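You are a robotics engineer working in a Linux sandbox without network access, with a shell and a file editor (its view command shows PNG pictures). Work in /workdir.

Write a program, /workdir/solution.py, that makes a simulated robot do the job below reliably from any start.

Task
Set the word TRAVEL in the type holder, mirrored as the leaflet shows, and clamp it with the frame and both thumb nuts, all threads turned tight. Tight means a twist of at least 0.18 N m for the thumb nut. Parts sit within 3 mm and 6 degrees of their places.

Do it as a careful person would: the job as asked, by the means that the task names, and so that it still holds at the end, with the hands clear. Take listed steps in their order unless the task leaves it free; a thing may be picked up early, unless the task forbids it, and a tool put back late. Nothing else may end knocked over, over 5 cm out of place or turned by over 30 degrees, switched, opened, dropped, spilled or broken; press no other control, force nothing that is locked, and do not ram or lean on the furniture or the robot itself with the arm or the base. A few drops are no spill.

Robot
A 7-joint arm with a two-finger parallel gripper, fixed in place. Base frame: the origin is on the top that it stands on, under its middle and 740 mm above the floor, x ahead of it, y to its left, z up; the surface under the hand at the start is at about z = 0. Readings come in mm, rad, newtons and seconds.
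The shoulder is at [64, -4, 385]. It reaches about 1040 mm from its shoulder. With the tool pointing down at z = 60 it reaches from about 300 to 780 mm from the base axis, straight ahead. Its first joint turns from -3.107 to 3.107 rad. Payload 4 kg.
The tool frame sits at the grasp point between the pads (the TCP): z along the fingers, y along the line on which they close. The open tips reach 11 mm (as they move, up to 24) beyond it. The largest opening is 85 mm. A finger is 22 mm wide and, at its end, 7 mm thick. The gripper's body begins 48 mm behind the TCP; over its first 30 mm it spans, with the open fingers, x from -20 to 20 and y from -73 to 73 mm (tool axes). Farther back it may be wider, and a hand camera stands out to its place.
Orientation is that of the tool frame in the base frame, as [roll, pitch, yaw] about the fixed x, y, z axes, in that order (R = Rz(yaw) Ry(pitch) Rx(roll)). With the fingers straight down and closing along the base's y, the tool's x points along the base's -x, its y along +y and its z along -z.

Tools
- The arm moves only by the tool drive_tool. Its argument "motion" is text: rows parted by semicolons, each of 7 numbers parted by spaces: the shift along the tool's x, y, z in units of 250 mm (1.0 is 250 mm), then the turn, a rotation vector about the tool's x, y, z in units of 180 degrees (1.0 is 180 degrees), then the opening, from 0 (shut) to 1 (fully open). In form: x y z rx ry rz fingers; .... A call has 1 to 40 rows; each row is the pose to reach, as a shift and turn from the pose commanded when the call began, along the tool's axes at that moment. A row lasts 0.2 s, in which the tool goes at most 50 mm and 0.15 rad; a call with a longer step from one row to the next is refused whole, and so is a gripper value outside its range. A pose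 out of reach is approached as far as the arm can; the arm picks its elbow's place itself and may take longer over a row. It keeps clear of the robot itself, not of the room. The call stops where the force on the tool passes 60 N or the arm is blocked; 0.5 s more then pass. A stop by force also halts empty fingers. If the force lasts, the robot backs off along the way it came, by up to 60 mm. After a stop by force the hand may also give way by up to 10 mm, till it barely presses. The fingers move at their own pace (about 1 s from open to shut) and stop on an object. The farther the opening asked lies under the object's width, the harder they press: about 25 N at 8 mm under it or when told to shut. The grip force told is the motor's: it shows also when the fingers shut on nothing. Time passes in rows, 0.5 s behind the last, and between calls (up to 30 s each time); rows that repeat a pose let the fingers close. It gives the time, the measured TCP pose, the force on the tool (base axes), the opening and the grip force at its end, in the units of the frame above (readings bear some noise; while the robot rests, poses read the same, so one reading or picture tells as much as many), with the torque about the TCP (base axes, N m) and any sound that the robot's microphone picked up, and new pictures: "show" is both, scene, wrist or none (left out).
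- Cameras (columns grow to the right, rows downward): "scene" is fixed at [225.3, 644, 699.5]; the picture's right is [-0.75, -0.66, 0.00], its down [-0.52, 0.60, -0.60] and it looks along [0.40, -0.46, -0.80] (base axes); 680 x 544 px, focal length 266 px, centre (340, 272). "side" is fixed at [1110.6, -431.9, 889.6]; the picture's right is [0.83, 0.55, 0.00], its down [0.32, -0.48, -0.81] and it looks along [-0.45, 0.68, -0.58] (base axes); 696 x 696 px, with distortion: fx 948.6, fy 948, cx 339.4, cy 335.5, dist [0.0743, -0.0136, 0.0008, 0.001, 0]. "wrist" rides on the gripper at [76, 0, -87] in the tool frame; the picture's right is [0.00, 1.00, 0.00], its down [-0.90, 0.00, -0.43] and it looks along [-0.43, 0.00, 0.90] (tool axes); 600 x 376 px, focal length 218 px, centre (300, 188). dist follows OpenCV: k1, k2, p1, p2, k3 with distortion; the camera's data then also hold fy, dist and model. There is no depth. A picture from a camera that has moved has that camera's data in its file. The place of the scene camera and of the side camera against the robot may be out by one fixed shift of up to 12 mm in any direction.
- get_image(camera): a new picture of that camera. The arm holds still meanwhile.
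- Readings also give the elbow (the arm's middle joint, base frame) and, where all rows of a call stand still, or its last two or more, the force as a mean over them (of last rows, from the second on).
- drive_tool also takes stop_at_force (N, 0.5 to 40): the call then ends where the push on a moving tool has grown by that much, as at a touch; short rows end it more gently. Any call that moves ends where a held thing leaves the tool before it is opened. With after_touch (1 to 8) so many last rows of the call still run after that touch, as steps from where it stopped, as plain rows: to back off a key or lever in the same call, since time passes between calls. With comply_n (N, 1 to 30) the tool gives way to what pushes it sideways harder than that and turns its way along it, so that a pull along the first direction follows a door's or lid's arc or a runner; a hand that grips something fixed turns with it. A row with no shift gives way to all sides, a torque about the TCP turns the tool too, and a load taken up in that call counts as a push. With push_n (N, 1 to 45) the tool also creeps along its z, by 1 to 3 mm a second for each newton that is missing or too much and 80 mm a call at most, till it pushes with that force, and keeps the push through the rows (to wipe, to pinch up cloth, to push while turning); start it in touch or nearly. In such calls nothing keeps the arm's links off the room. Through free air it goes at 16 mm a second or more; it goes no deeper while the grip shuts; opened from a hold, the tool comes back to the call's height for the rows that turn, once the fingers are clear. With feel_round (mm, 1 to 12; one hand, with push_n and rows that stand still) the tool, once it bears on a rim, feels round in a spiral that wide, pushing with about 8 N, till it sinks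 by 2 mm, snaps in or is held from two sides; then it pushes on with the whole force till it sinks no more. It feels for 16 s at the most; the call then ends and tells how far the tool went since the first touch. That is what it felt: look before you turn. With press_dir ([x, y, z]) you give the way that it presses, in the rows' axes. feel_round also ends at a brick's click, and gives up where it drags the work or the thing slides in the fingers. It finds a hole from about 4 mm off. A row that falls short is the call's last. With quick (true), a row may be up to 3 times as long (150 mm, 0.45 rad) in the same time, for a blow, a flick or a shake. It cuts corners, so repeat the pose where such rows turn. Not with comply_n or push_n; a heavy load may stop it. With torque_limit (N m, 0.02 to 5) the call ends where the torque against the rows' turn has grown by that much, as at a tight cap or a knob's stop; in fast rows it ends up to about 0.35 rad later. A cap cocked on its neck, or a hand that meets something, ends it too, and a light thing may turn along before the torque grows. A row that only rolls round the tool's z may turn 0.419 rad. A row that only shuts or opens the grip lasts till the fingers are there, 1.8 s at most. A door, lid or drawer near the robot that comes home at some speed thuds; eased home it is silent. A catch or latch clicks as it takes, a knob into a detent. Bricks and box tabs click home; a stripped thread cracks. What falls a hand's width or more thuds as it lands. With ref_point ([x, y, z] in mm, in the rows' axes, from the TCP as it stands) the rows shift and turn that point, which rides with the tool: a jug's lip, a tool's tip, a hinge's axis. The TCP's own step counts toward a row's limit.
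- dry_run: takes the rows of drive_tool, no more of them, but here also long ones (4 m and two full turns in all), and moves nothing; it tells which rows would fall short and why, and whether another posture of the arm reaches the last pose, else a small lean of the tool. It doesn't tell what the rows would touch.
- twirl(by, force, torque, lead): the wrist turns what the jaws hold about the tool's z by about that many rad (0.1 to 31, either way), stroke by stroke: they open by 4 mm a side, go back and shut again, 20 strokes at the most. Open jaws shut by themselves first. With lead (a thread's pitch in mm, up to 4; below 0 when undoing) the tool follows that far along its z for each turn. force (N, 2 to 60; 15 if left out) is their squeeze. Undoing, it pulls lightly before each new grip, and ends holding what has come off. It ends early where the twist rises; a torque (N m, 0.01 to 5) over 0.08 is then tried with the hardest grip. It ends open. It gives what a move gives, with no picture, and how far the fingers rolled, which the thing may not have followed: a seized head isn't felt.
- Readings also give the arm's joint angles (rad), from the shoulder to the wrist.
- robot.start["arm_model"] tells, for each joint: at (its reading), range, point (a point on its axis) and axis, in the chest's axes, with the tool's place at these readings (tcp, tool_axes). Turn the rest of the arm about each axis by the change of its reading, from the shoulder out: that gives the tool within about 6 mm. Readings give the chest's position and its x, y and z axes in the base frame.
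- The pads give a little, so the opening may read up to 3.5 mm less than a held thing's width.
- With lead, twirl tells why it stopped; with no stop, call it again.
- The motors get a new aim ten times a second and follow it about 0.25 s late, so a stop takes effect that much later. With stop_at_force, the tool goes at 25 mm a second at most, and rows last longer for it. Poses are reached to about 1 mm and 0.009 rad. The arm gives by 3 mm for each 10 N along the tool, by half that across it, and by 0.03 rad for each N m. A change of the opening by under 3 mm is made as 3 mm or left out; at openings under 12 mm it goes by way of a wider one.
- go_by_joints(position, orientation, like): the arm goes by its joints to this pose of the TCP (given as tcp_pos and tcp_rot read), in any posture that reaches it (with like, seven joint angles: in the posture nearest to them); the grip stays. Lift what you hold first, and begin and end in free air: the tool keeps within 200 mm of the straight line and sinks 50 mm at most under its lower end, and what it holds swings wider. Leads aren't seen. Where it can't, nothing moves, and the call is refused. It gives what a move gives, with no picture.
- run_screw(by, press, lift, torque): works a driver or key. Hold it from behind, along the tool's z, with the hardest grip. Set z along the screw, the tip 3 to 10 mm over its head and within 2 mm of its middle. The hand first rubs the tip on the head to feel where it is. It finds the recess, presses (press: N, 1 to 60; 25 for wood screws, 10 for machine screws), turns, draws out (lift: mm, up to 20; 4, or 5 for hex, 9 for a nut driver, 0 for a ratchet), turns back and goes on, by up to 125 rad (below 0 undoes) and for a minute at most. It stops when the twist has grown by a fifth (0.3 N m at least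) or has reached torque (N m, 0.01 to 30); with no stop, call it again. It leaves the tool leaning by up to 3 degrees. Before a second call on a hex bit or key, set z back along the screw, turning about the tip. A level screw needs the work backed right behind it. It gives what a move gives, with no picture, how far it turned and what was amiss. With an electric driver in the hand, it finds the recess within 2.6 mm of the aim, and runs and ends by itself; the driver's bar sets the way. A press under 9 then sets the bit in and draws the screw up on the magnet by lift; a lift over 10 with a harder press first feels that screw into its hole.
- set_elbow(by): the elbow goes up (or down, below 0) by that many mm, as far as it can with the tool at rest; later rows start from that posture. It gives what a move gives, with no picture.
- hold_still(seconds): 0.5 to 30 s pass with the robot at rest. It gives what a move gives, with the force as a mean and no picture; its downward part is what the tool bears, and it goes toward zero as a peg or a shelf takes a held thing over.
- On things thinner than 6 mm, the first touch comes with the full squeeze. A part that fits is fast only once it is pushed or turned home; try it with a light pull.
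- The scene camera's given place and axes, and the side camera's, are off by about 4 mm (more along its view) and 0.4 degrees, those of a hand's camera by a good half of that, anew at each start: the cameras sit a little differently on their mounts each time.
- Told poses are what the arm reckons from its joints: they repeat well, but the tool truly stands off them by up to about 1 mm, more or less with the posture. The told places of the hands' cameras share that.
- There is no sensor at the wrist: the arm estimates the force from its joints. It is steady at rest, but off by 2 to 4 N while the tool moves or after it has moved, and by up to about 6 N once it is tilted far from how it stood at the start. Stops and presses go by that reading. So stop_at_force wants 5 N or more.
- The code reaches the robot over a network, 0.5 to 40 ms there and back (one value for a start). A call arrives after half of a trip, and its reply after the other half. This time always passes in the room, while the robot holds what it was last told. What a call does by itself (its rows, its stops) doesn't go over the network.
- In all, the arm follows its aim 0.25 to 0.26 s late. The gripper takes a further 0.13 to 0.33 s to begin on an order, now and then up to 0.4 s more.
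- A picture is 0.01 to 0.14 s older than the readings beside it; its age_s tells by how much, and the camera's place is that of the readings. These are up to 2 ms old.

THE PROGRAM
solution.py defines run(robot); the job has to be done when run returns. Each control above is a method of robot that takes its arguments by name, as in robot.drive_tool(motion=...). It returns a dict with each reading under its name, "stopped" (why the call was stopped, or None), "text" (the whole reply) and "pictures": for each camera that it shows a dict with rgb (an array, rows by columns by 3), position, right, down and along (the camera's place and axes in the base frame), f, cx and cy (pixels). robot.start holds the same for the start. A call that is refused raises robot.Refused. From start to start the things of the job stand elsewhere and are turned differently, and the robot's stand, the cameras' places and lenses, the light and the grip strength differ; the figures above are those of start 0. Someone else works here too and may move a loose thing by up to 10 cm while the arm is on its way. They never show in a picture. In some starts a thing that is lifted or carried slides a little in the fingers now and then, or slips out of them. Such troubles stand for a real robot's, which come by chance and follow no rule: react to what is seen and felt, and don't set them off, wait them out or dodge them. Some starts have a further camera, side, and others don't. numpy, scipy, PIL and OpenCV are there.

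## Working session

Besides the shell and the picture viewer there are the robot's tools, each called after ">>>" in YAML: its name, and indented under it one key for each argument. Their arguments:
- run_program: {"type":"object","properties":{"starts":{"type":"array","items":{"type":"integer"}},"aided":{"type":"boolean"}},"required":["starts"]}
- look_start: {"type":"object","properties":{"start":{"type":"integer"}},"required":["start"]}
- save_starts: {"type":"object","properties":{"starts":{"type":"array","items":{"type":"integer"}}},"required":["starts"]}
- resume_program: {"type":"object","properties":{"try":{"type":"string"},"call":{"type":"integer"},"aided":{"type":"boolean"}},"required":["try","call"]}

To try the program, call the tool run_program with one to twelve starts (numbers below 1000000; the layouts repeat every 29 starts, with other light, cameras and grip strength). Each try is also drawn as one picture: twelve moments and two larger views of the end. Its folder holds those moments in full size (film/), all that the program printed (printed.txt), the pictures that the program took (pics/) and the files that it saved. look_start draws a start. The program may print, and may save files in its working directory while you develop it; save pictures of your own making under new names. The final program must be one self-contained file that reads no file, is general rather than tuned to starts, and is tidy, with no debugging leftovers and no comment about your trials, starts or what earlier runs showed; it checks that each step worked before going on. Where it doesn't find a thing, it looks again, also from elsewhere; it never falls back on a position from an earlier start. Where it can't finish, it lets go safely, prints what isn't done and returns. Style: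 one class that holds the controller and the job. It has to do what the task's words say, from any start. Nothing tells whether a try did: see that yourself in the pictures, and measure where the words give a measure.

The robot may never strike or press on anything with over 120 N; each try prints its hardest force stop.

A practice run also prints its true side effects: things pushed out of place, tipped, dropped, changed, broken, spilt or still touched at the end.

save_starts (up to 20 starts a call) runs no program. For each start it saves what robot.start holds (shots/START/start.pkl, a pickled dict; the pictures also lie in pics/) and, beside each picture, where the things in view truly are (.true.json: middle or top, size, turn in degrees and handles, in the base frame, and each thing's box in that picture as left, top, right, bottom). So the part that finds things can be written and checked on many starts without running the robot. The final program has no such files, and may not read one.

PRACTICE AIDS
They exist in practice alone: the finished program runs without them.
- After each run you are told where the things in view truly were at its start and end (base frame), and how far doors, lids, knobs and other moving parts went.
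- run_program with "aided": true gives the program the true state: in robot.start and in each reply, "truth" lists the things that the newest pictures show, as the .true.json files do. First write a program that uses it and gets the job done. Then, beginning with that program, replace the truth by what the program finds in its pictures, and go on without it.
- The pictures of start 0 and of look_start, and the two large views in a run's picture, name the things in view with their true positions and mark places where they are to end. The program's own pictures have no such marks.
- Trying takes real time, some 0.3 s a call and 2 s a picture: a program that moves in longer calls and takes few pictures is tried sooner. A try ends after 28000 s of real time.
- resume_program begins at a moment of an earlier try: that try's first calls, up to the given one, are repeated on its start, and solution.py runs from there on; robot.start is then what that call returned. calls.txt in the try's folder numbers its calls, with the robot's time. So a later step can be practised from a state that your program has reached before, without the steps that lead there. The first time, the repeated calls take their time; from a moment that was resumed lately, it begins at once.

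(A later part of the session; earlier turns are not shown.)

>>> run_program:
  starts: [71,74,76,78,80,82,83,84,85]
  aided: true

```text
start 71: the program ran to its end; ended at 1153 s after 512 calls; force stops 0; side effects: none; picture: runs/026_start71/film.png
truly, at the start (base frame, mm): letter t sort middle [490.0, 281.0, 18.0], turned 37.0 degrees; letter r sort middle [537.0, 110.0, 12.0], turned 120.0 degrees; letter a sort middle [559.0, 159.0, 12.0], turned -29.0 degrees; letter v sort middle [600.0, 428.0, 12.0], turned 40.0 degrees; letter e sort middle [375.0, 388.0, 12.0], turned -47.0 degrees; letter l sort middle [399.0, 254.0, 18.0], turned -118.0 degrees; clamp frame middle [535.0, 475.0, 13.0], turned 87.0 degrees; thumb nut middle [583.0, 693.0, 7.0], turned -78.0 degrees; thumb nut middle [376.0, 708.0, 7.0], turned 145.0 degrees; leaflet middle [185.0, 424.0, 133.0], turned 80.0 degrees; letter f sort middle [452.0, 309.0, 18.0], turned 90.0 degrees; type board middle [480.0, 285.0, 5.0], turned 90.0 degrees; stud box middle [255.0, 85.0, 10.0], turned -90.0 degrees; letter k sort middle [564.0, 309.0, 18.0], turned 90.0 degrees; knobbed cover middle [335.0, 85.0, 9.0], turned -90.0 degrees; cufflink pad middle [175.0, 85.0, 13.0], turned -90.0 degrees
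truly, at the end (base frame, mm): letter t sort middle [455.0, 541.0, 42.0], turned 90.0 degrees; letter r sort middle [455.0, 525.0, 42.0], turned 90.0 degrees; letter a sort middle [455.0, 509.0, 42.0], turned 90.0 degrees; letter v sort middle [455.0, 493.0, 42.0], turned 90.0 degrees; letter e sort middle [455.0, 477.0, 42.0], turned 90.0 degrees; letter l sort middle [455.0, 461.0, 42.0], turned 91.0 degrees; clamp frame middle [455.0, 501.0, 37.0], turned -90.0 degrees; thumb nut middle [535.0, 443.0, 7.0], turned 120.0 degrees; thumb nut middle [455.0, 595.0, 36.0], turned -107.0 degrees; letter f sort middle [452.0, 309.0, 18.0], turned 90.0 degrees; leaflet middle [185.0, 424.0, 133.0], turned 80.0 degrees; type board middle [480.0, 285.0, 5.0], turned 90.0 degrees; letter k sort middle [564.0, 309.0, 18.0], turned 90.0 degrees
Trouble with the step 'start the second nut': the nut has left the fingers.
Trouble with the step 'start the second nut': the hand can't get at the nut.
Trouble with the step 'start the second nut': the hand can't get at the nut.
Trouble with the step 'start the second nut': the nut sits badly in the fingers.
Trouble with the step 'start the second nut': the nut sits badly in the fingers.
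Trouble with the step 'start the second nut': the nut sits badly in the fingers.
Trouble with the step 'start the second nut': the nut sits badly in the fingers.
Trouble with the step 'start the second nut': the nut sits badly in the fingers.
Not done: start the second nut, tighten the second nut.
cpu 32 t 1153 calls 512 pics 126 arm 149

start 74: the program ran to its end; ended at 1183 s after 413 calls; force stops 0; side effects: none; picture: runs/026_start74/film.png
truly, at the start (base frame, mm): letter t sort middle [300.0, -326.0, 12.0], turned -122.0 degrees; letter r sort middle [615.0, -307.0, 12.0], turned -97.0 degrees; letter a sort middle [438.0, -93.0, 12.0], turned 77.0 degrees; letter v sort middle [363.0, -430.0, 12.0], turned 18.0 degrees; letter e sort middle [383.0, -281.0, 18.0], turned -37.0 degrees; letter l sort middle [321.0, -377.0, 12.0], turned 79.0 degrees; clamp frame middle [578.0, -223.0, 13.0], turned -113.0 degrees; thumb nut middle [678.0, -6.0, 7.0], turned 63.0 degrees; thumb nut middle [500.0, -12.0, 7.0], turned 75.0 degrees; letter k sort middle [476.0, -322.0, 18.0], turned 45.0 degrees; letter f sort middle [397.0, -243.0, 18.0], turned 45.0 degrees; type board middle [400.0, -279.0, 5.0], turned 45.0 degrees; knobbed cover middle [156.0, -318.0, 9.0], turned -135.0 degrees
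truly, at the end (base frame, mm): letter t sort middle [563.0, -81.0, 42.0], turned 45.0 degrees; letter r sort middle [551.0, -92.0, 42.0], turned 45.0 degrees; letter a sort middle [540.0, -103.0, 42.0], turned 45.0 degrees; letter v sort middle [529.0, -115.0, 42.0], turned 45.0 degrees; letter e sort middle [517.0, -126.0, 42.0], turned 45.0 degrees; letter l sort middle [506.0, -138.0, 42.0], turned 45.0 degrees; clamp frame middle [534.0, -109.0, 37.0], turned -135.0 degrees; thumb nut middle [601.0, -42.0, 36.0], turned -167.0 degrees; thumb nut middle [467.0, -177.0, 36.0], turned 160.0 degrees; leaflet middle [340.0, 57.0, 133.0], turned 46.0 degrees; letter f sort middle [397.0, -243.0, 18.0], turned 45.0 degrees; type board middle [400.0, -279.0, 5.0], turned 45.0 degrees; letter k sort middle [476.0, -322.0, 18.0], turned 45.0 degrees
Trouble with the step 'set the T': the fingers didn't get hold of the T.
The word is set and clamped.
cpu 25 t 1183 calls 413 pics 105 arm 142

start 76: the program ran to its end; ended at 1034 s after 404 calls; force stops 0; side effects: none; picture: runs/026_start76/film.png
truly, at the start (base frame, mm): letter t sort middle [270.0, -173.0, 12.0], turned -162.0 degrees; letter r sort middle [230.0, -219.0, 12.0], turned -150.0 degrees; letter a sort middle [314.0, -288.0, 12.0], turned 118.0 degrees; letter v sort middle [404.0, -354.0, 12.0], turned 137.0 degrees; letter e sort middle [426.0, -71.0, 12.0], turned -105.0 degrees; letter l sort middle [372.0, -319.0, 12.0], turned -28.0 degrees; clamp frame middle [626.0, -176.0, 13.0], turned -124.0 degrees; thumb nut middle [810.0, -53.0, 7.0], turned -81.0 degrees; thumb nut middle [780.0, 23.0, 7.0], turned 105.0 degrees; letter k sort middle [511.0, -286.0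, 18.0], turned 45.0 degrees; letter f sort middle [432.0, -207.0, 18.0], turned 45.0 degrees; type board middle [435.0, -244.0, 5.0], turned 45.0 degrees
truly, at the end (base frame, mm): letter t sort middle [598.0, -45.0, 42.0], turned 45.0 degrees; letter r sort middle [587.0, -57.0, 42.0], turned 45.0 degrees; letter a sort middle [576.0, -68.0, 42.0], turned 45.0 degrees; letter v sort middle [564.0, -79.0, 42.0], turned 45.0 degrees; letter e sort middle [553.0, -90.0, 42.0], turned 45.0 degrees; letter l sort middle [541.0, -102.0, 42.0], turned 46.0 degrees; clamp frame middle [570.0, -74.0, 37.0], turned -135.0 degrees; thumb nut middle [502.0, -141.0, 36.0], turned 19.0 degrees; thumb nut middle [636.0, -7.0, 36.0], turned -128.0 degrees; leaflet middle [404.0, 91.0, 133.0], turned 45.0 degrees; letter f sort middle [432.0, -207.0, 18.0], turned 45.0 degrees; type board middle [435.0, -244.0, 5.0], turned 45.0 degrees; letter k sort middle [511.0, -286.0, 18.0], turned 45.0 degrees; knobbed cover middle [191.0, -283.0, 9.0], turned -135.0 degrees; stud box middle [134.0, -226.0, 10.0], turned -135.0 degrees
The word is set and clamped.
cpu 22 t 1034 calls 404 pics 99 arm 127

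start 78: the program ran to its end; ended at 1307 s after 422 calls; force stops 0; side effects: none; picture: runs/026_start78/film.png
truly, at the start (base frame, mm): letter t sort middle [358.0, 399.0, 12.0], turned 132.0 degrees; letter r sort middle [632.0, 378.0, 12.0], turned -5.0 degrees; letter a sort middle [509.0, 392.0, 12.0], turned 9.0 degrees; letter v sort middle [577.0, 165.0, 12.0], turned 131.0 degrees; letter e sort middle [464.0, 197.0, 12.0], turned -155.0 degrees; letter l sort middle [534.0, 164.0, 12.0], turned 58.0 degrees; clamp frame middle [580.0, 510.0, 13.0], turned 92.0 degrees; thumb nut middle [426.0, 687.0, 7.0], turned -56.0 degrees; thumb nut middle [497.0, 653.0, 7.0], turned -56.0 degrees; leaflet middle [200.0, 454.0, 133.0], turned 89.0 degrees; letter f sort middle [452.0, 309.0, 18.0], turned 90.0 degrees; cufflink pad middle [175.0, 85.0, 13.0], turned -90.0 degrees
truly, at the end (base frame, mm): letter t sort middle [455.0, 541.0, 42.0], turned 90.0 degrees; letter r sort middle [455.0, 525.0, 42.0], turned 90.0 degrees; letter a sort middle [455.0, 509.0, 42.0], turned 90.0 degrees; letter v sort middle [455.0, 493.0, 42.0], turned 90.0 degrees; letter e sort middle [455.0, 477.0, 42.0], turned 90.0 degrees; letter l sort middle [455.0, 461.0, 42.0], turned 90.0 degrees; clamp frame middle [456.0, 500.0, 37.0], turned 90.0 degrees; thumb nut middle [455.0, 595.0, 36.0], turned 58.0 degrees; thumb nut middle [455.0, 405.0, 36.0], turned 0.0 degrees; letter k sort middle [564.0, 309.0, 18.0], turned 90.0 degrees; letter f sort middle [452.0, 309.0, 18.0], turned 90.0 degrees; type board middle [480.0, 285.0, 5.0], turned 90.0 degrees; leaflet middle [200.0, 454.0, 133.0], turned 89.0 degrees; knobbed cover middle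 [335.0, 85.0, 9.0], turned -90.0 degrees
Trouble with the step 'start the first nut': the fingers didn't get hold of the nut.
The word is set and clamped.
cpu 27 t 1307 calls 422 pics 107 arm 143

start 80: the program ran to its end; ended at 1190 s after 866 calls; force stops 0; side effects: none; picture: runs/026_start80/film.png
truly, at the start (base frame, mm): letter t sort middle [349.0, -224.0, 12.0], turned -156.0 degrees; letter r sort middle [365.0, -146.0, 12.0], turned -39.0 degrees; letter a sort middle [646.0, -111.0, 12.0], turned 55.0 degrees; letter v sort middle [392.0, -281.0, 12.0], turned 172.0 degrees; letter e sort middle [454.0, -105.0, 18.0], turned 78.0 degrees; letter l sort middle [517.0, -16.0, 12.0], turned -25.0 degrees; clamp frame middle [684.0, 143.0, 13.0], turned 43.0 degrees; thumb nut middle [751.0, -60.0, 7.0], turned -179.0 degrees; thumb nut middle [823.0, 3.0, 7.0], turned 57.0 degrees; letter f sort middle [510.0, -121.0, 18.0], turned 48.0 degrees; letter k sort middle [593.0, -197.0, 18.0], turned 48.0 degrees; type board middle [515.0, -158.0, 5.0], turned 48.0 degrees; leaflet middle [406.0, 128.0, 133.0], turned 34.0 degrees
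truly, at the end (base frame, mm): letter t sort middle [668.0, 24.0, 43.0], turned 45.0 degrees; letter r sort middle [659.0, 16.0, 54.0], turned 45.0 degrees; letter a sort middle [645.0, 1.0, 42.0], turned 45.0 degrees; letter v sort middle [634.0, -10.0, 42.0], turned 45.0 degrees; letter e sort middle [622.0, -21.0, 42.0], turned 45.0 degrees; letter l sort middle [611.0, -32.0, 42.0], turned 45.0 degrees; clamp frame middle [684.0, 143.0, 13.0], turned 43.0 degrees; thumb nut middle [751.0, -60.0, 7.0], turned -179.0 degrees; thumb nut middle [823.0, 3.0, 7.0], turned 57.0 degrees; letter f sort middle [510.0, -121.0, 18.0], turned 48.0 degrees; letter k sort middle [593.0, -197.0, 18.0], turned 48.0 degrees; leaflet middle [406.0, 128.0, 133.0], turned 34.0 degrees; type board middle [515.0, -158.0, 5.0], turned 48.0 degrees
Trouble with the step 'set the T': no T is to be found.
Trouble with the step 'set the T': the hand can't get at the T.
Trouble with the step 'lay the frame on': no frame is to be found.
Trouble with the step 'lay the frame on': no frame is to be found.
Trouble with the step 'lay the frame on': no frame is to be found.
Trouble with the step 'lay the frame on': no frame is to be found.
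Trouble with the step 'set the T': the T doesn't go into the slot.
Trouble with the step 'recover': something is in the way of the T.
Trouble with the step 'recover': something is in the way of the T.
Trouble with the step 'recover': something is in the way of the T.
Not done: set the T, set the R, set the A, set the V, set the E, set the L, lay the frame on, start the first nut, tighten the first nut, start the second nut, tighten the second nut.
cpu 198 t 1190 calls 866 pics 358 arm 140

start 82: the program ran to its end; ended at 1028 s after 364 calls; force stops 0; side effects: none; picture: runs/026_start82/film.png
truly, at the start (base frame, mm): letter t sort middle [494.0, 158.0, 12.0], turned 14.0 degrees; letter r sort middle [624.0, 154.0, 12.0], turned -143.0 degrees; letter a sort middle [511.0, 308.0, 18.0], turned 48.0 degrees; letter v sort middle [400.0, 292.0, 18.0], turned -56.0 degrees; letter e sort middle [538.0, 189.0, 12.0], turned -74.0 degrees; letter l sort middle [360.0, 398.0, 12.0], turned -85.0 degrees; clamp frame middle [565.0, 466.0, 13.0], turned 75.0 degrees; thumb nut middle [447.0, 659.0, 7.0], turned 34.0 degrees; thumb nut middle [515.0, 669.0, 7.0], turned 43.0 degrees; leaflet middle [180.0, 458.0, 133.0], turned 99.0 degrees; letter f sort middle [447.0, 299.0, 18.0], turned 91.0 degrees
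truly, at the end (base frame, mm): letter t sort middle [455.0, 541.0, 42.0], turned 90.0 degrees; letter r sort middle [455.0, 525.0, 42.0], turned 90.0 degrees; letter a sort middle [455.0, 509.0, 42.0], turned 90.0 degrees; letter v sort middle [455.0, 493.0, 42.0], turned 90.0 degrees; letter e sort middle [455.0, 477.0, 42.0], turned 90.0 degrees; letter l sort middle [455.0, 461.0, 42.0], turned 90.0 degrees; clamp frame middle [455.0, 500.0, 37.0], turned -90.0 degrees; thumb nut middle [455.0, 595.0, 36.0], turned 120.0 degrees; thumb nut middle [455.0, 405.0, 36.0], turned 116.0 degrees; letter f sort middle [447.0, 299.0, 18.0], turned 91.0 degrees; leaflet middle [180.0, 458.0, 133.0], turned 99.0 degrees; type board middle [476.0, 276.0, 5.0], turned 91.0 degrees; letter k sort middle [559.0, 301.0, 18.0], turned 91.0 degrees; knobbed cover middle [335.0, 85.0, 9.0], turned -90.0 degrees
The word is set and clamped.
cpu 21 t 1028 calls 364 pics 84 arm 158

start 83: the program ran to its end; ended at 1174 s after 406 calls; force stops 0; side effects: none; picture: runs/026_start83/film.png
truly, at the start (base frame, mm): letter t sort middle [439.0, -60.0, 12.0], turned -140.0 degrees; letter r sort middle [611.0, -203.0, 12.0], turned 90.0 degrees; letter a sort middle [476.0, -292.0, 18.0], turned -168.0 degrees; letter v sort middle [419.0, -146.0, 18.0], turned -36.0 degrees; letter e sort middle [613.0, -150.0, 12.0], turned 144.0 degrees; letter l sort middle [345.0, -248.0, 12.0], turned -145.0 degrees; clamp frame middle [753.0, -42.0, 13.0], turned -149.0 degrees; thumb nut middle [889.0, 41.0, 7.0], turned -79.0 degrees; thumb nut middle [706.0, 125.0, 7.0], turned 164.0 degrees; letter f sort middle [457.0, -198.0, 18.0], turned 43.0 degrees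; letter k sort middle [533.0, -280.0, 18.0], turned 43.0 degrees; type board middle [458.0, -235.0, 5.0], turned 43.0 degrees; leaflet middle [398.0, 128.0, 133.0], turned 49.0 degrees; knobbed cover middle [226.0, -247.0, 9.0], turned -135.0 degrees
truly, at the end (base frame, mm): letter t sort middle [634.0, -10.0, 42.0], turned 45.0 degrees; letter r sort middle [622.0, -22.0, 42.0], turned 45.0 degrees; letter a sort middle [611.0, -33.0, 42.0], turned 45.0 degrees; letter v sort middle [600.0, -44.0, 42.0], turned 45.0 degrees; letter e sort middle [588.0, -55.0, 42.0], turned 45.0 degrees; letter l sort middle [576.0, -67.0, 42.0], turned 45.0 degrees; clamp frame middle [605.0, -38.0, 37.0], turned -135.0 degrees; thumb nut middle [537.0, -106.0, 36.0], turned 3.0 degrees; thumb nut middle [672.0, 28.0, 36.0], turned -77.0 degrees; leaflet middle [398.0, 128.0, 133.0], turned 49.0 degrees; letter f sort middle [457.0, -198.0, 18.0], turned 43.0 degrees; type board middle [458.0, -235.0, 5.0], turned 43.0 degrees; letter k sort middle [533.0, -280.0, 18.0], turned 43.0 degrees
Trouble with the step 'set the E': the fingers didn't get hold of the E.
The word is set and clamped.
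cpu 24 t 1174 calls 406 pics 103 arm 138

start 84: the program ran to its end; ended at 1512 s after 359 calls; force stops 0; side effects: none; picture: runs/026_start84/film.png
truly, at the start (base frame, mm): letter t sort middle [652.0, -109.0, 12.0], turned 110.0 degrees; letter r sort middle [334.0, -258.0, 12.0], turned -174.0 degrees; letter a sort middle [412.0, -298.0, 12.0], turned -97.0 degrees; letter v sort middle [490.0, 24.0, 12.0], turned -148.0 degrees; letter e sort middle [352.0, -97.0, 12.0], turned 84.0 degrees; letter l sort middle [505.0, -22.0, 12.0], turned -124.0 degrees; clamp frame middle [755.0, 10.0, 13.0], turned -121.0 degrees; thumb nut middle [620.0, 94.0, 7.0], turned -120.0 degrees; thumb nut middle [471.0, -77.0, 7.0], turned -60.0 degrees; letter f sort middle [467.0, -172.0, 18.0], turned 45.0 degrees; letter k sort middle [547.0, -251.0, 18.0], turned 45.0 degrees; type board middle [470.0, -209.0, 5.0], turned 45.0 degrees; knobbed cover middle [226.0, -247.0, 9.0], turned -135.0 degrees; leaflet middle [387.0, 136.0, 133.0], turned 41.0 degrees; stud box middle [170.0, -191.0, 10.0], turned -135.0 degrees
truly, at the end (base frame, mm): letter t sort middle [633.0, -10.0, 42.0], turned 45.0 degrees; letter r sort middle [622.0, -22.0, 42.0], turned 45.0 degrees; letter a sort middle [611.0, -33.0, 42.0], turned 45.0 degrees; letter v sort middle [600.0, -44.0, 42.0], turned 45.0 degrees; letter e sort middle [588.0, -55.0, 42.0], turned 45.0 degrees; letter l sort middle [577.0, -67.0, 42.0], turned 45.0 degrees; clamp frame middle [606.0, -39.0, 37.0], turned 45.0 degrees; thumb nut middle [537.0, -106.0, 36.0], turned -28.0 degrees; thumb nut middle [672.0, 28.0, 36.0], turned 92.0 degrees; letter f sort middle [467.0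, -172.0, 18.0], turned 45.0 degrees; leaflet middle [387.0, 136.0, 133.0], turned 41.0 degrees; type board middle [470.0, -209.0, 5.0], turned 45.0 degrees; letter k sort middle [547.0, -251.0, 18.0], turned 45.0 degrees; knobbed cover middle [226.0, -247.0, 9.0], turned -135.0 degrees; stud box middle [170.0, -191.0, 10.0], turned -135.0 degrees; cufflink pad middle [113.0, -134.0, 13.0], turned -135.0 degrees
The word is set and clamped.
cpu 18 t 1512 calls 359 pics 79 arm 146

start 85: the program ran to its end; ended at 1022 s after 384 calls; force stops 0; side effects: none; picture: runs/026_start85/film.png
truly, at the start (base frame, mm): letter t sort middle [637.0, -154.0, 12.0], turned 111.0 degrees; letter r sort middle [383.0, -312.0, 12.0], turned 157.0 degrees; letter a sort middle [403.0, -227.0, 12.0], turned 132.0 degrees; letter v sort middle [545.0, -237.0, 18.0], turned -82.0 degrees; letter e sort middle [673.0, -190.0, 12.0], turned 171.0 degrees; letter l sort middle [528.0, -21.0, 12.0], turned 79.0 degrees; clamp frame middle [765.0, -10.0, 13.0], turned 65.0 degrees; thumb nut middle [595.0, 104.0, 7.0], turned -140.0 degrees; thumb nut middle [840.0, 123.0, 7.0], turned 25.0 degrees; leaflet middle [407.0, 154.0, 133.0], turned 40.0 degrees; letter f sort middle [492.0, -132.0, 18.0], turned 49.0 degrees
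truly, at the end (base frame, mm): letter t sort middle [669.0, 25.0, 42.0], turned 45.0 degrees; letter r sort middle [657.0, 14.0, 42.0], turned 45.0 degrees; letter a sort middle [646.0, 3.0, 42.0], turned 45.0 degrees; letter v sort middle [635.0, -9.0, 42.0], turned 45.0 degrees; letter e sort middle [624.0, -20.0, 42.0], turned 45.0 degrees; letter l sort middle [612.0, -32.0, 42.0], turned 45.0 degrees; clamp frame middle [640.0, -3.0, 37.0], turned -135.0 degrees; thumb nut middle [707.0, 64.0, 36.0], turned -23.0 degrees; thumb nut middle [573.0, -71.0, 36.0], turned 94.0 degrees; letter f sort middle [492.0, -132.0, 18.0], turned 49.0 degrees; type board middle [497.0, -169.0, 5.0], turned 49.0 degrees; letter k sort middle [576.0, -206.0, 18.0], turned 49.0 degrees; leaflet middle [407.0, 154.0, 133.0], turned 40.0 degrees; knobbed cover middle [262.0, -212.0, 9.0], turned -135.0 degrees; stud box middle [205.0, -156.0, 10.0], turned -135.0 degrees
Trouble with the step 'set the T': the fingers didn't get hold of the T.
The word is set and clamped.
cpu 24 t 1022 calls 384 pics 96 arm 140
```

```bash
cd /workdir; cat runs/026_start71/printed.txt; echo ------; tail -n 120 runs/026_start71/log.txt | cut -c1-220
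```

```text
Trouble with the step 'start the second nut': the nut has left the fingers.
Trouble with the step 'start the second nut': the hand can't get at the nut.
Trouble with the step 'start the second nut': the hand can't get at the nut.
Trouble with the step 'start the second nut': the nut sits badly in the fingers.
Trouble with the step 'start the second nut': the nut sits badly in the fingers.
Trouble with the step 'start the second nut': the nut sits badly in the fingers.
Trouble with the step 'start the second nut': the nut sits badly in the fingers.
Trouble with the step 'start the second nut': the nut sits badly in the fingers.
Not done: start the second nut, tighten the second nut.
cpu 32 t 1153 calls 512 pics 126 arm 149
------
    -> <nut [112.1, -167.7, 0.0] -90.0> 
    shift_part [<nut [112.1, -167.7, 0.0] -90.0>, <(4, 4)>] t=828 call=349 pic=96
      pick [<nut [112.1, -167.7, 0.0] -90.0>, [621.1, 611.7, 29.3, 45.0, 25.0], 26, 38.59] t=834 call=354 pic=98
        feel [[0, 0, -32.07]] t=842 call=357 pic=98
        -> 0.02 tcp(H) [111.0, -166.8, 29.3] F(H) [0.0, 1.3, 0.7] w 38.4 
      set_down [[536.1, 440.6, 29.3, 0.0, 25.0]] t=848 call=360 pic=98
        feel [[0, 0, -37.92]] t=855 call=363 pic=98
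        -> 3.92 tcp(H) [-59.6, -81.1, 29.2] F(H) [-0.6, 0.0, 1.3] w 26.0 stopped in row 3: the force on the tool 
        release [] t=862 call=365 pic=98
        -> <nut [-59.8, -82.4, -0.1] -134.9> tcp(H) [-59.3, -81.3, 59.0] F(H) [-0.2, -0.6, -0.8] w 34.0 
    find [nut] t=864 call=367 pic=98
      examine [[537.1, 440.9, 6.9]] t=864 call=367 pic=98
      -> [<nut [-58.8, -82.8, -3.6] -90.0>] 
    -> <nut [-58.8, -82.8, -3.6] -90.0> 
    pick [<nut [-58.8, -82.8, -3.6] -90.0>, [537.4, 441.8, 23.7, 45.0, 0.0], 26, 38] t=872 call=374 pic=100
      feel [[0, 0, -31.90]] t=884 call=377 pic=100
      -> -0.34 tcp(H) [-58.3, -82.9, 23.4] F(H) [0.6, -1.7, 0.5] w 38.0 
  measure_held [] t=898 call=382 pic=100
  !! measure_held: the nut sits badly in the fingers
!! start_nut: the nut sits badly in the fingers
recover [] t=898 call=383 pic=101
  set_down [[537.4, 441.8, 23.7, 45.0, 0.0]] t=900 call=384 pic=101
    feel [[0, 0, -38.17]] t=908 call=386 pic=101
    -> 4.46 tcp(H) [-58.0, -83.6, 24.2] F(H) [-1.9, 1.9, 6.4] w 25.2 
    release [] t=915 call=388 pic=101
    -> <nut [-58.5, -83.1, -3.4] -89.9> tcp(H) [-58.7, -82.8, 49.4] F(H) [-1.1, -0.7, -1.4] w 34.4 
check_holder [] t=919 call=391 pic=101
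-> None row [<T [41.2, 0.2, 30.0] -0.0>, <R [25.2, 0.2, 30.0] 0.1>, <A [9.2, 0.4, 30.0] -0.2>, <V [-6.9, 0.3, 30.0] -0.1>, <E [-22.9, 0.3, 30.0] -0.3>, <L [-39.0, 0.3, 30.0] 0.9>] frame <frame [1.3, 0.2, 23.4] -0.1> nuts
start_nut [-1] t=926 call=396 pic=103
  fetch [nut, <(4, 4)>] t=926 call=396 pic=103
    find [nut] t=926 call=396 pic=103
      examine [[537.7, 442.1, 3.6]] t=926 call=396 pic=103
      -> [<nut [-59.2, -81.6, -3.8] -90.0>] 
    -> <nut [-59.2, -81.6, -3.8] -90.0> 
    pick [<nut [-59.2, -81.6, -3.8] -90.0>, [536.3, 441.5, 27.0, 45.0, 0.0], 26, 38] t=931 call=400 pic=105
      feel [[0, 0, -32.00]] t=937 call=404 pic=105
      -> 0.08 tcp(H) [-58.9, -81.9, 27.1] F(H) [-0.2, 0.5, 0.0] w 37.6 
  measure_held [] t=952 call=409 pic=105
  -> None grip [-0.39, 0.0, 31.13] pitch -0.0 truth-est(tool) [-0.0, -0.8, -3.4] tilt 180
  feel [[0, 0, -15]] t=953 call=411 pic=106
  -> 5.47 tcp(H) [-95.1, 0.3, 64.2] F(H) [0.4, -0.5, -1.5] w 25.2 stopped in row 11: the force on the tool
  measure_held [] t=955 call=412 pic=106
  !! measure_held: the nut sits badly in the fingers
!! start_nut: the nut sits badly in the fingers
recover [] t=955 call=413 pic=107
  set_down [[536.3, 441.5, 27.0, 45.0, 0.0]] t=957 call=414 pic=107
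    feel [[0, 0, -38.18]] t=965 call=416 pic=107
    -> 4.48 tcp(H) [-58.9, -81.8, 27.5] F(H) [-2.0, 1.5, 6.3] w 25.2 
    release [] t=972 call=418 pic=107
    -> <nut [-59.3, -81.4, -3.6] -90.0> tcp(H) [-59.3, -81.8, 52.8] F(H) [0.1, -1.3, -2.2] w 34.4 
check_holder [] t=976 call=421 pic=107
-> None row [<T [41.2, 0.2, 30.0] -0.0>, <R [25.2, 0.2, 30.0] 0.1>, <A [9.2, 0.4, 30.0] -0.2>, <V [-6.9, 0.3, 30.0] -0.1>, <E [-22.9, 0.3, 30.0] -0.3>, <L [-39.0, 0.3, 30.0] 0.9>] frame <frame [1.3, 0.2, 23.4] -0.1> nuts
start_nut [-1] t=984 call=426 pic=109
  fetch [nut, <(4, 4)>] t=984 call=426 pic=109
    find [nut] t=984 call=426 pic=109
      examine [[536.1, 441.4, 3.4]] t=984 call=426 pic=109
      -> [<nut [-59.0, -81.0, -3.2] -90.0>] 
    -> <nut [-59.0, -81.0, -3.2] -90.0> 
    pick [<nut [-59.0, -81.0, -3.2] -90.0>, [535.7, 441.7, 24.1, 45.0, 0.0], 26, 38] t=989 call=430 pic=111
      feel [[0, 0, -32.08]] t=994 call=433 pic=111
      -> -0.15 tcp(H) [-59.3, -80.6, 24.0] F(H) [-0.2, -0.9, 0.0] w 37.6 
  measure_held [] t=1008 call=438 pic=111
  -> None grip [0.38, 0.0, 27.48] pitch -0.0 truth-est(tool) [0.1, -0.6, -3.5] tilt 180
  feel [[0, 0, -15]] t=1010 call=440 pic=112
  -> 4.32 tcp(H) [-95.5, -0.3, 59.6] F(H) [-0.6, 0.3, -1.4] w 25.2 stopped in row 16: the force on the tool
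  measure_held [] t=1013 call=441 pic=112
  !! measure_held: the nut sits badly in the fingers
!! start_nut: the nut sits badly in the fingers
recover [] t=1013 call=442 pic=113
  set_down [[535.7, 441.7, 24.1, 45.0, 0.0]] t=1014 call=443 pic=113
    feel [[0, 0, -38.20]] t=1023 call=445 pic=113
    -> 4.35 tcp(H) [-59.0, -81.3, 24.5] F(H) [-1.1, -1.1, 0.7] w 25.2 stopped in row 3: the force on the tool 
    release [] t=1030 call=447 pic=113
    -> <nut [-58.8, -81.6, -3.0] -89.8> tcp(H) [-58.9, -81.6, 54.4] F(H) [-1.2, -0.1, -2.6] w 34.4 
check_holder [] t=1034 call=450 pic=113
-> None row [<T [41.2, 0.2, 30.0] -0.0>, <R [25.2, 0.2, 30.0] 0.1>, <A [9.2, 0.4, 30.0] -0.2>, <V [-6.9, 0.3, 30.0] -0.1>, <E [-22.9, 0.3, 30.0] -0.3>, <L [-39.0, 0.3, 30.0] 0.9>] frame <frame [1.3, 0.2, 23.4] -0.1> nuts
start_nut [-1] t=1040 call=455 pic=115
  fetch [nut, <(4, 4)>] t=1040 call=455 pic=115
    find [nut] t=1040 call=455 pic=115
      examine [[536.2, 441.9, 4.0]] t=1040 call=455 pic=115
      -> [<nut [-58.5, -80.7, -3.5] -90.0>] 
    -> <nut [-58.5, -80.7, -3.5] -90.0> 
    pick [<nut [-58.5, -80.7, -3.5] -90.0>, [535.4, 442.1, 23.9, 45.0, 0.0], 26, 38] t=1046 call=459 pic=117
      feel [[0, 0, -31.98]] t=1051 call=462 pic=117
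      -> 0.04 tcp(H) [-58.5, -80.7, 23.9] F(H) [0.4, 0.9, 0.7] w 38.0 
  measure_held [] t=1065 call=467 pic=117
  -> None grip [0.27, 0.0, 27.91] pitch -0.0 truth-est(tool) [-0.3, 0.1, -4.0] tilt 180
  feel [[0, 0, -15]] t=1066 call=469 pic=118
  -> 3.64 tcp(H) [-95.5, -0.5, 59.1] F(H) [-0.7, 0.3, -0.8] w 25.2 stopped in row 15: the force on the tool
  measure_held [] t=1070 call=470 pic=118
  !! measure_held: the nut sits badly in the fingers
!! start_nut: the nut sits badly in the fingers
recover [] t=1070 call=471 pic=119
  set_down [[535.4, 442.1, 23.9, 45.0, 0.0]] t=1071 call=472 pic=119
    feel [[0, 0, -37.98]] t=1080 call=474 pic=119
    -> 4.34 tcp(H) [-57.9, -81.2, 24.2] F(H) [-1.4, -0.1, 6.4] w 25.2 
    release [] t=1086 call=476 pic=119
    -> <nut [-57.8, -81.4, -3.7] -90.1> tcp(H) [-58.5, -80.4, 49.9] F(H) [-0.4, 0.4, -1.8] w 34.4 
check_holder [] t=1091 call=479 pic=119
-> None row [<T [41.2, 0.2, 30.0] -0.0>, <R [25.2, 0.2, 30.0] 0.1>, <A [9.2, 0.4, 30.0] -0.2>, <V [-6.9, 0.3, 30.0] -0.1>, <E [-22.9, 0.3, 30.0] -0.3>, <L [-39.0, 0.3, 30.0] 0.9>] frame <frame [1.3, 0.2, 23.4] -0.1> nuts
start_nut [-1] t=1098 call=484 pic=121
  fetch [nut, <(4, 4)>] t=1098 call=484 pic=121
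    find [nut] t=1098 call=484 pic=121
      examine [[536.0, 442.9, 3.3]] t=1098 call=484 pic=121
      -> [<nut [-57.8, -80.5, -3.7] -90.0>] 
    -> <nut [-57.8, -80.5, -3.7] -90.0> 
    pick [<nut [-57.8, -80.5, -3.7] -90.0>, [535.1, 442.8, 23.6, 45.0, 0.0], 26, 38] t=1104 call=488 pic=123
      feel [[0, 0, -32.06]] t=1110 call=492 pic=123
      -> -0.42 tcp(H) [-57.7, -80.5, 23.2] F(H) [-0.7, -0.4, -0.3] w 38.0 
  measure_held [] t=1125 call=497 pic=123
  !! measure_held: the nut sits badly in the fingers
!! start_nut: the nut sits badly in the fingers
recover [] t=1125 call=498 pic=124
  set_down [[535.1, 442.8, 23.6, 45.0, 0.0]] t=1126 call=499 pic=124
    feel [[0, 0, -37.94]] t=1135 call=501 pic=124
    -> 4.68 tcp(H) [-57.5, -80.3, 24.3] F(H) [-0.4, 0.5, 0.6] w 25.2 stopped in row 3: the force on the tool 
    release [] t=1142 call=503 pic=124
    -> <nut [-57.7, -80.0, -3.5] -89.7> tcp(H) [-57.6, -80.9, 54.1] F(H) [0.9, 1.0, -2.4] w 34.4 
check_holder [] t=1145 call=506 pic=124
-> None row [<T [41.2, 0.2, 30.0] -0.0>, <R [25.2, 0.2, 30.0] 0.1>, <A [9.2, 0.4, 30.0] -0.2>, <V [-6.9, 0.3, 30.0] -0.1>, <E [-22.9, 0.3, 30.0] -0.3>, <L [-39.0, 0.3, 30.0] 0.9>] frame <frame [1.3, 0.2, 23.4] -0.1> nuts
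```

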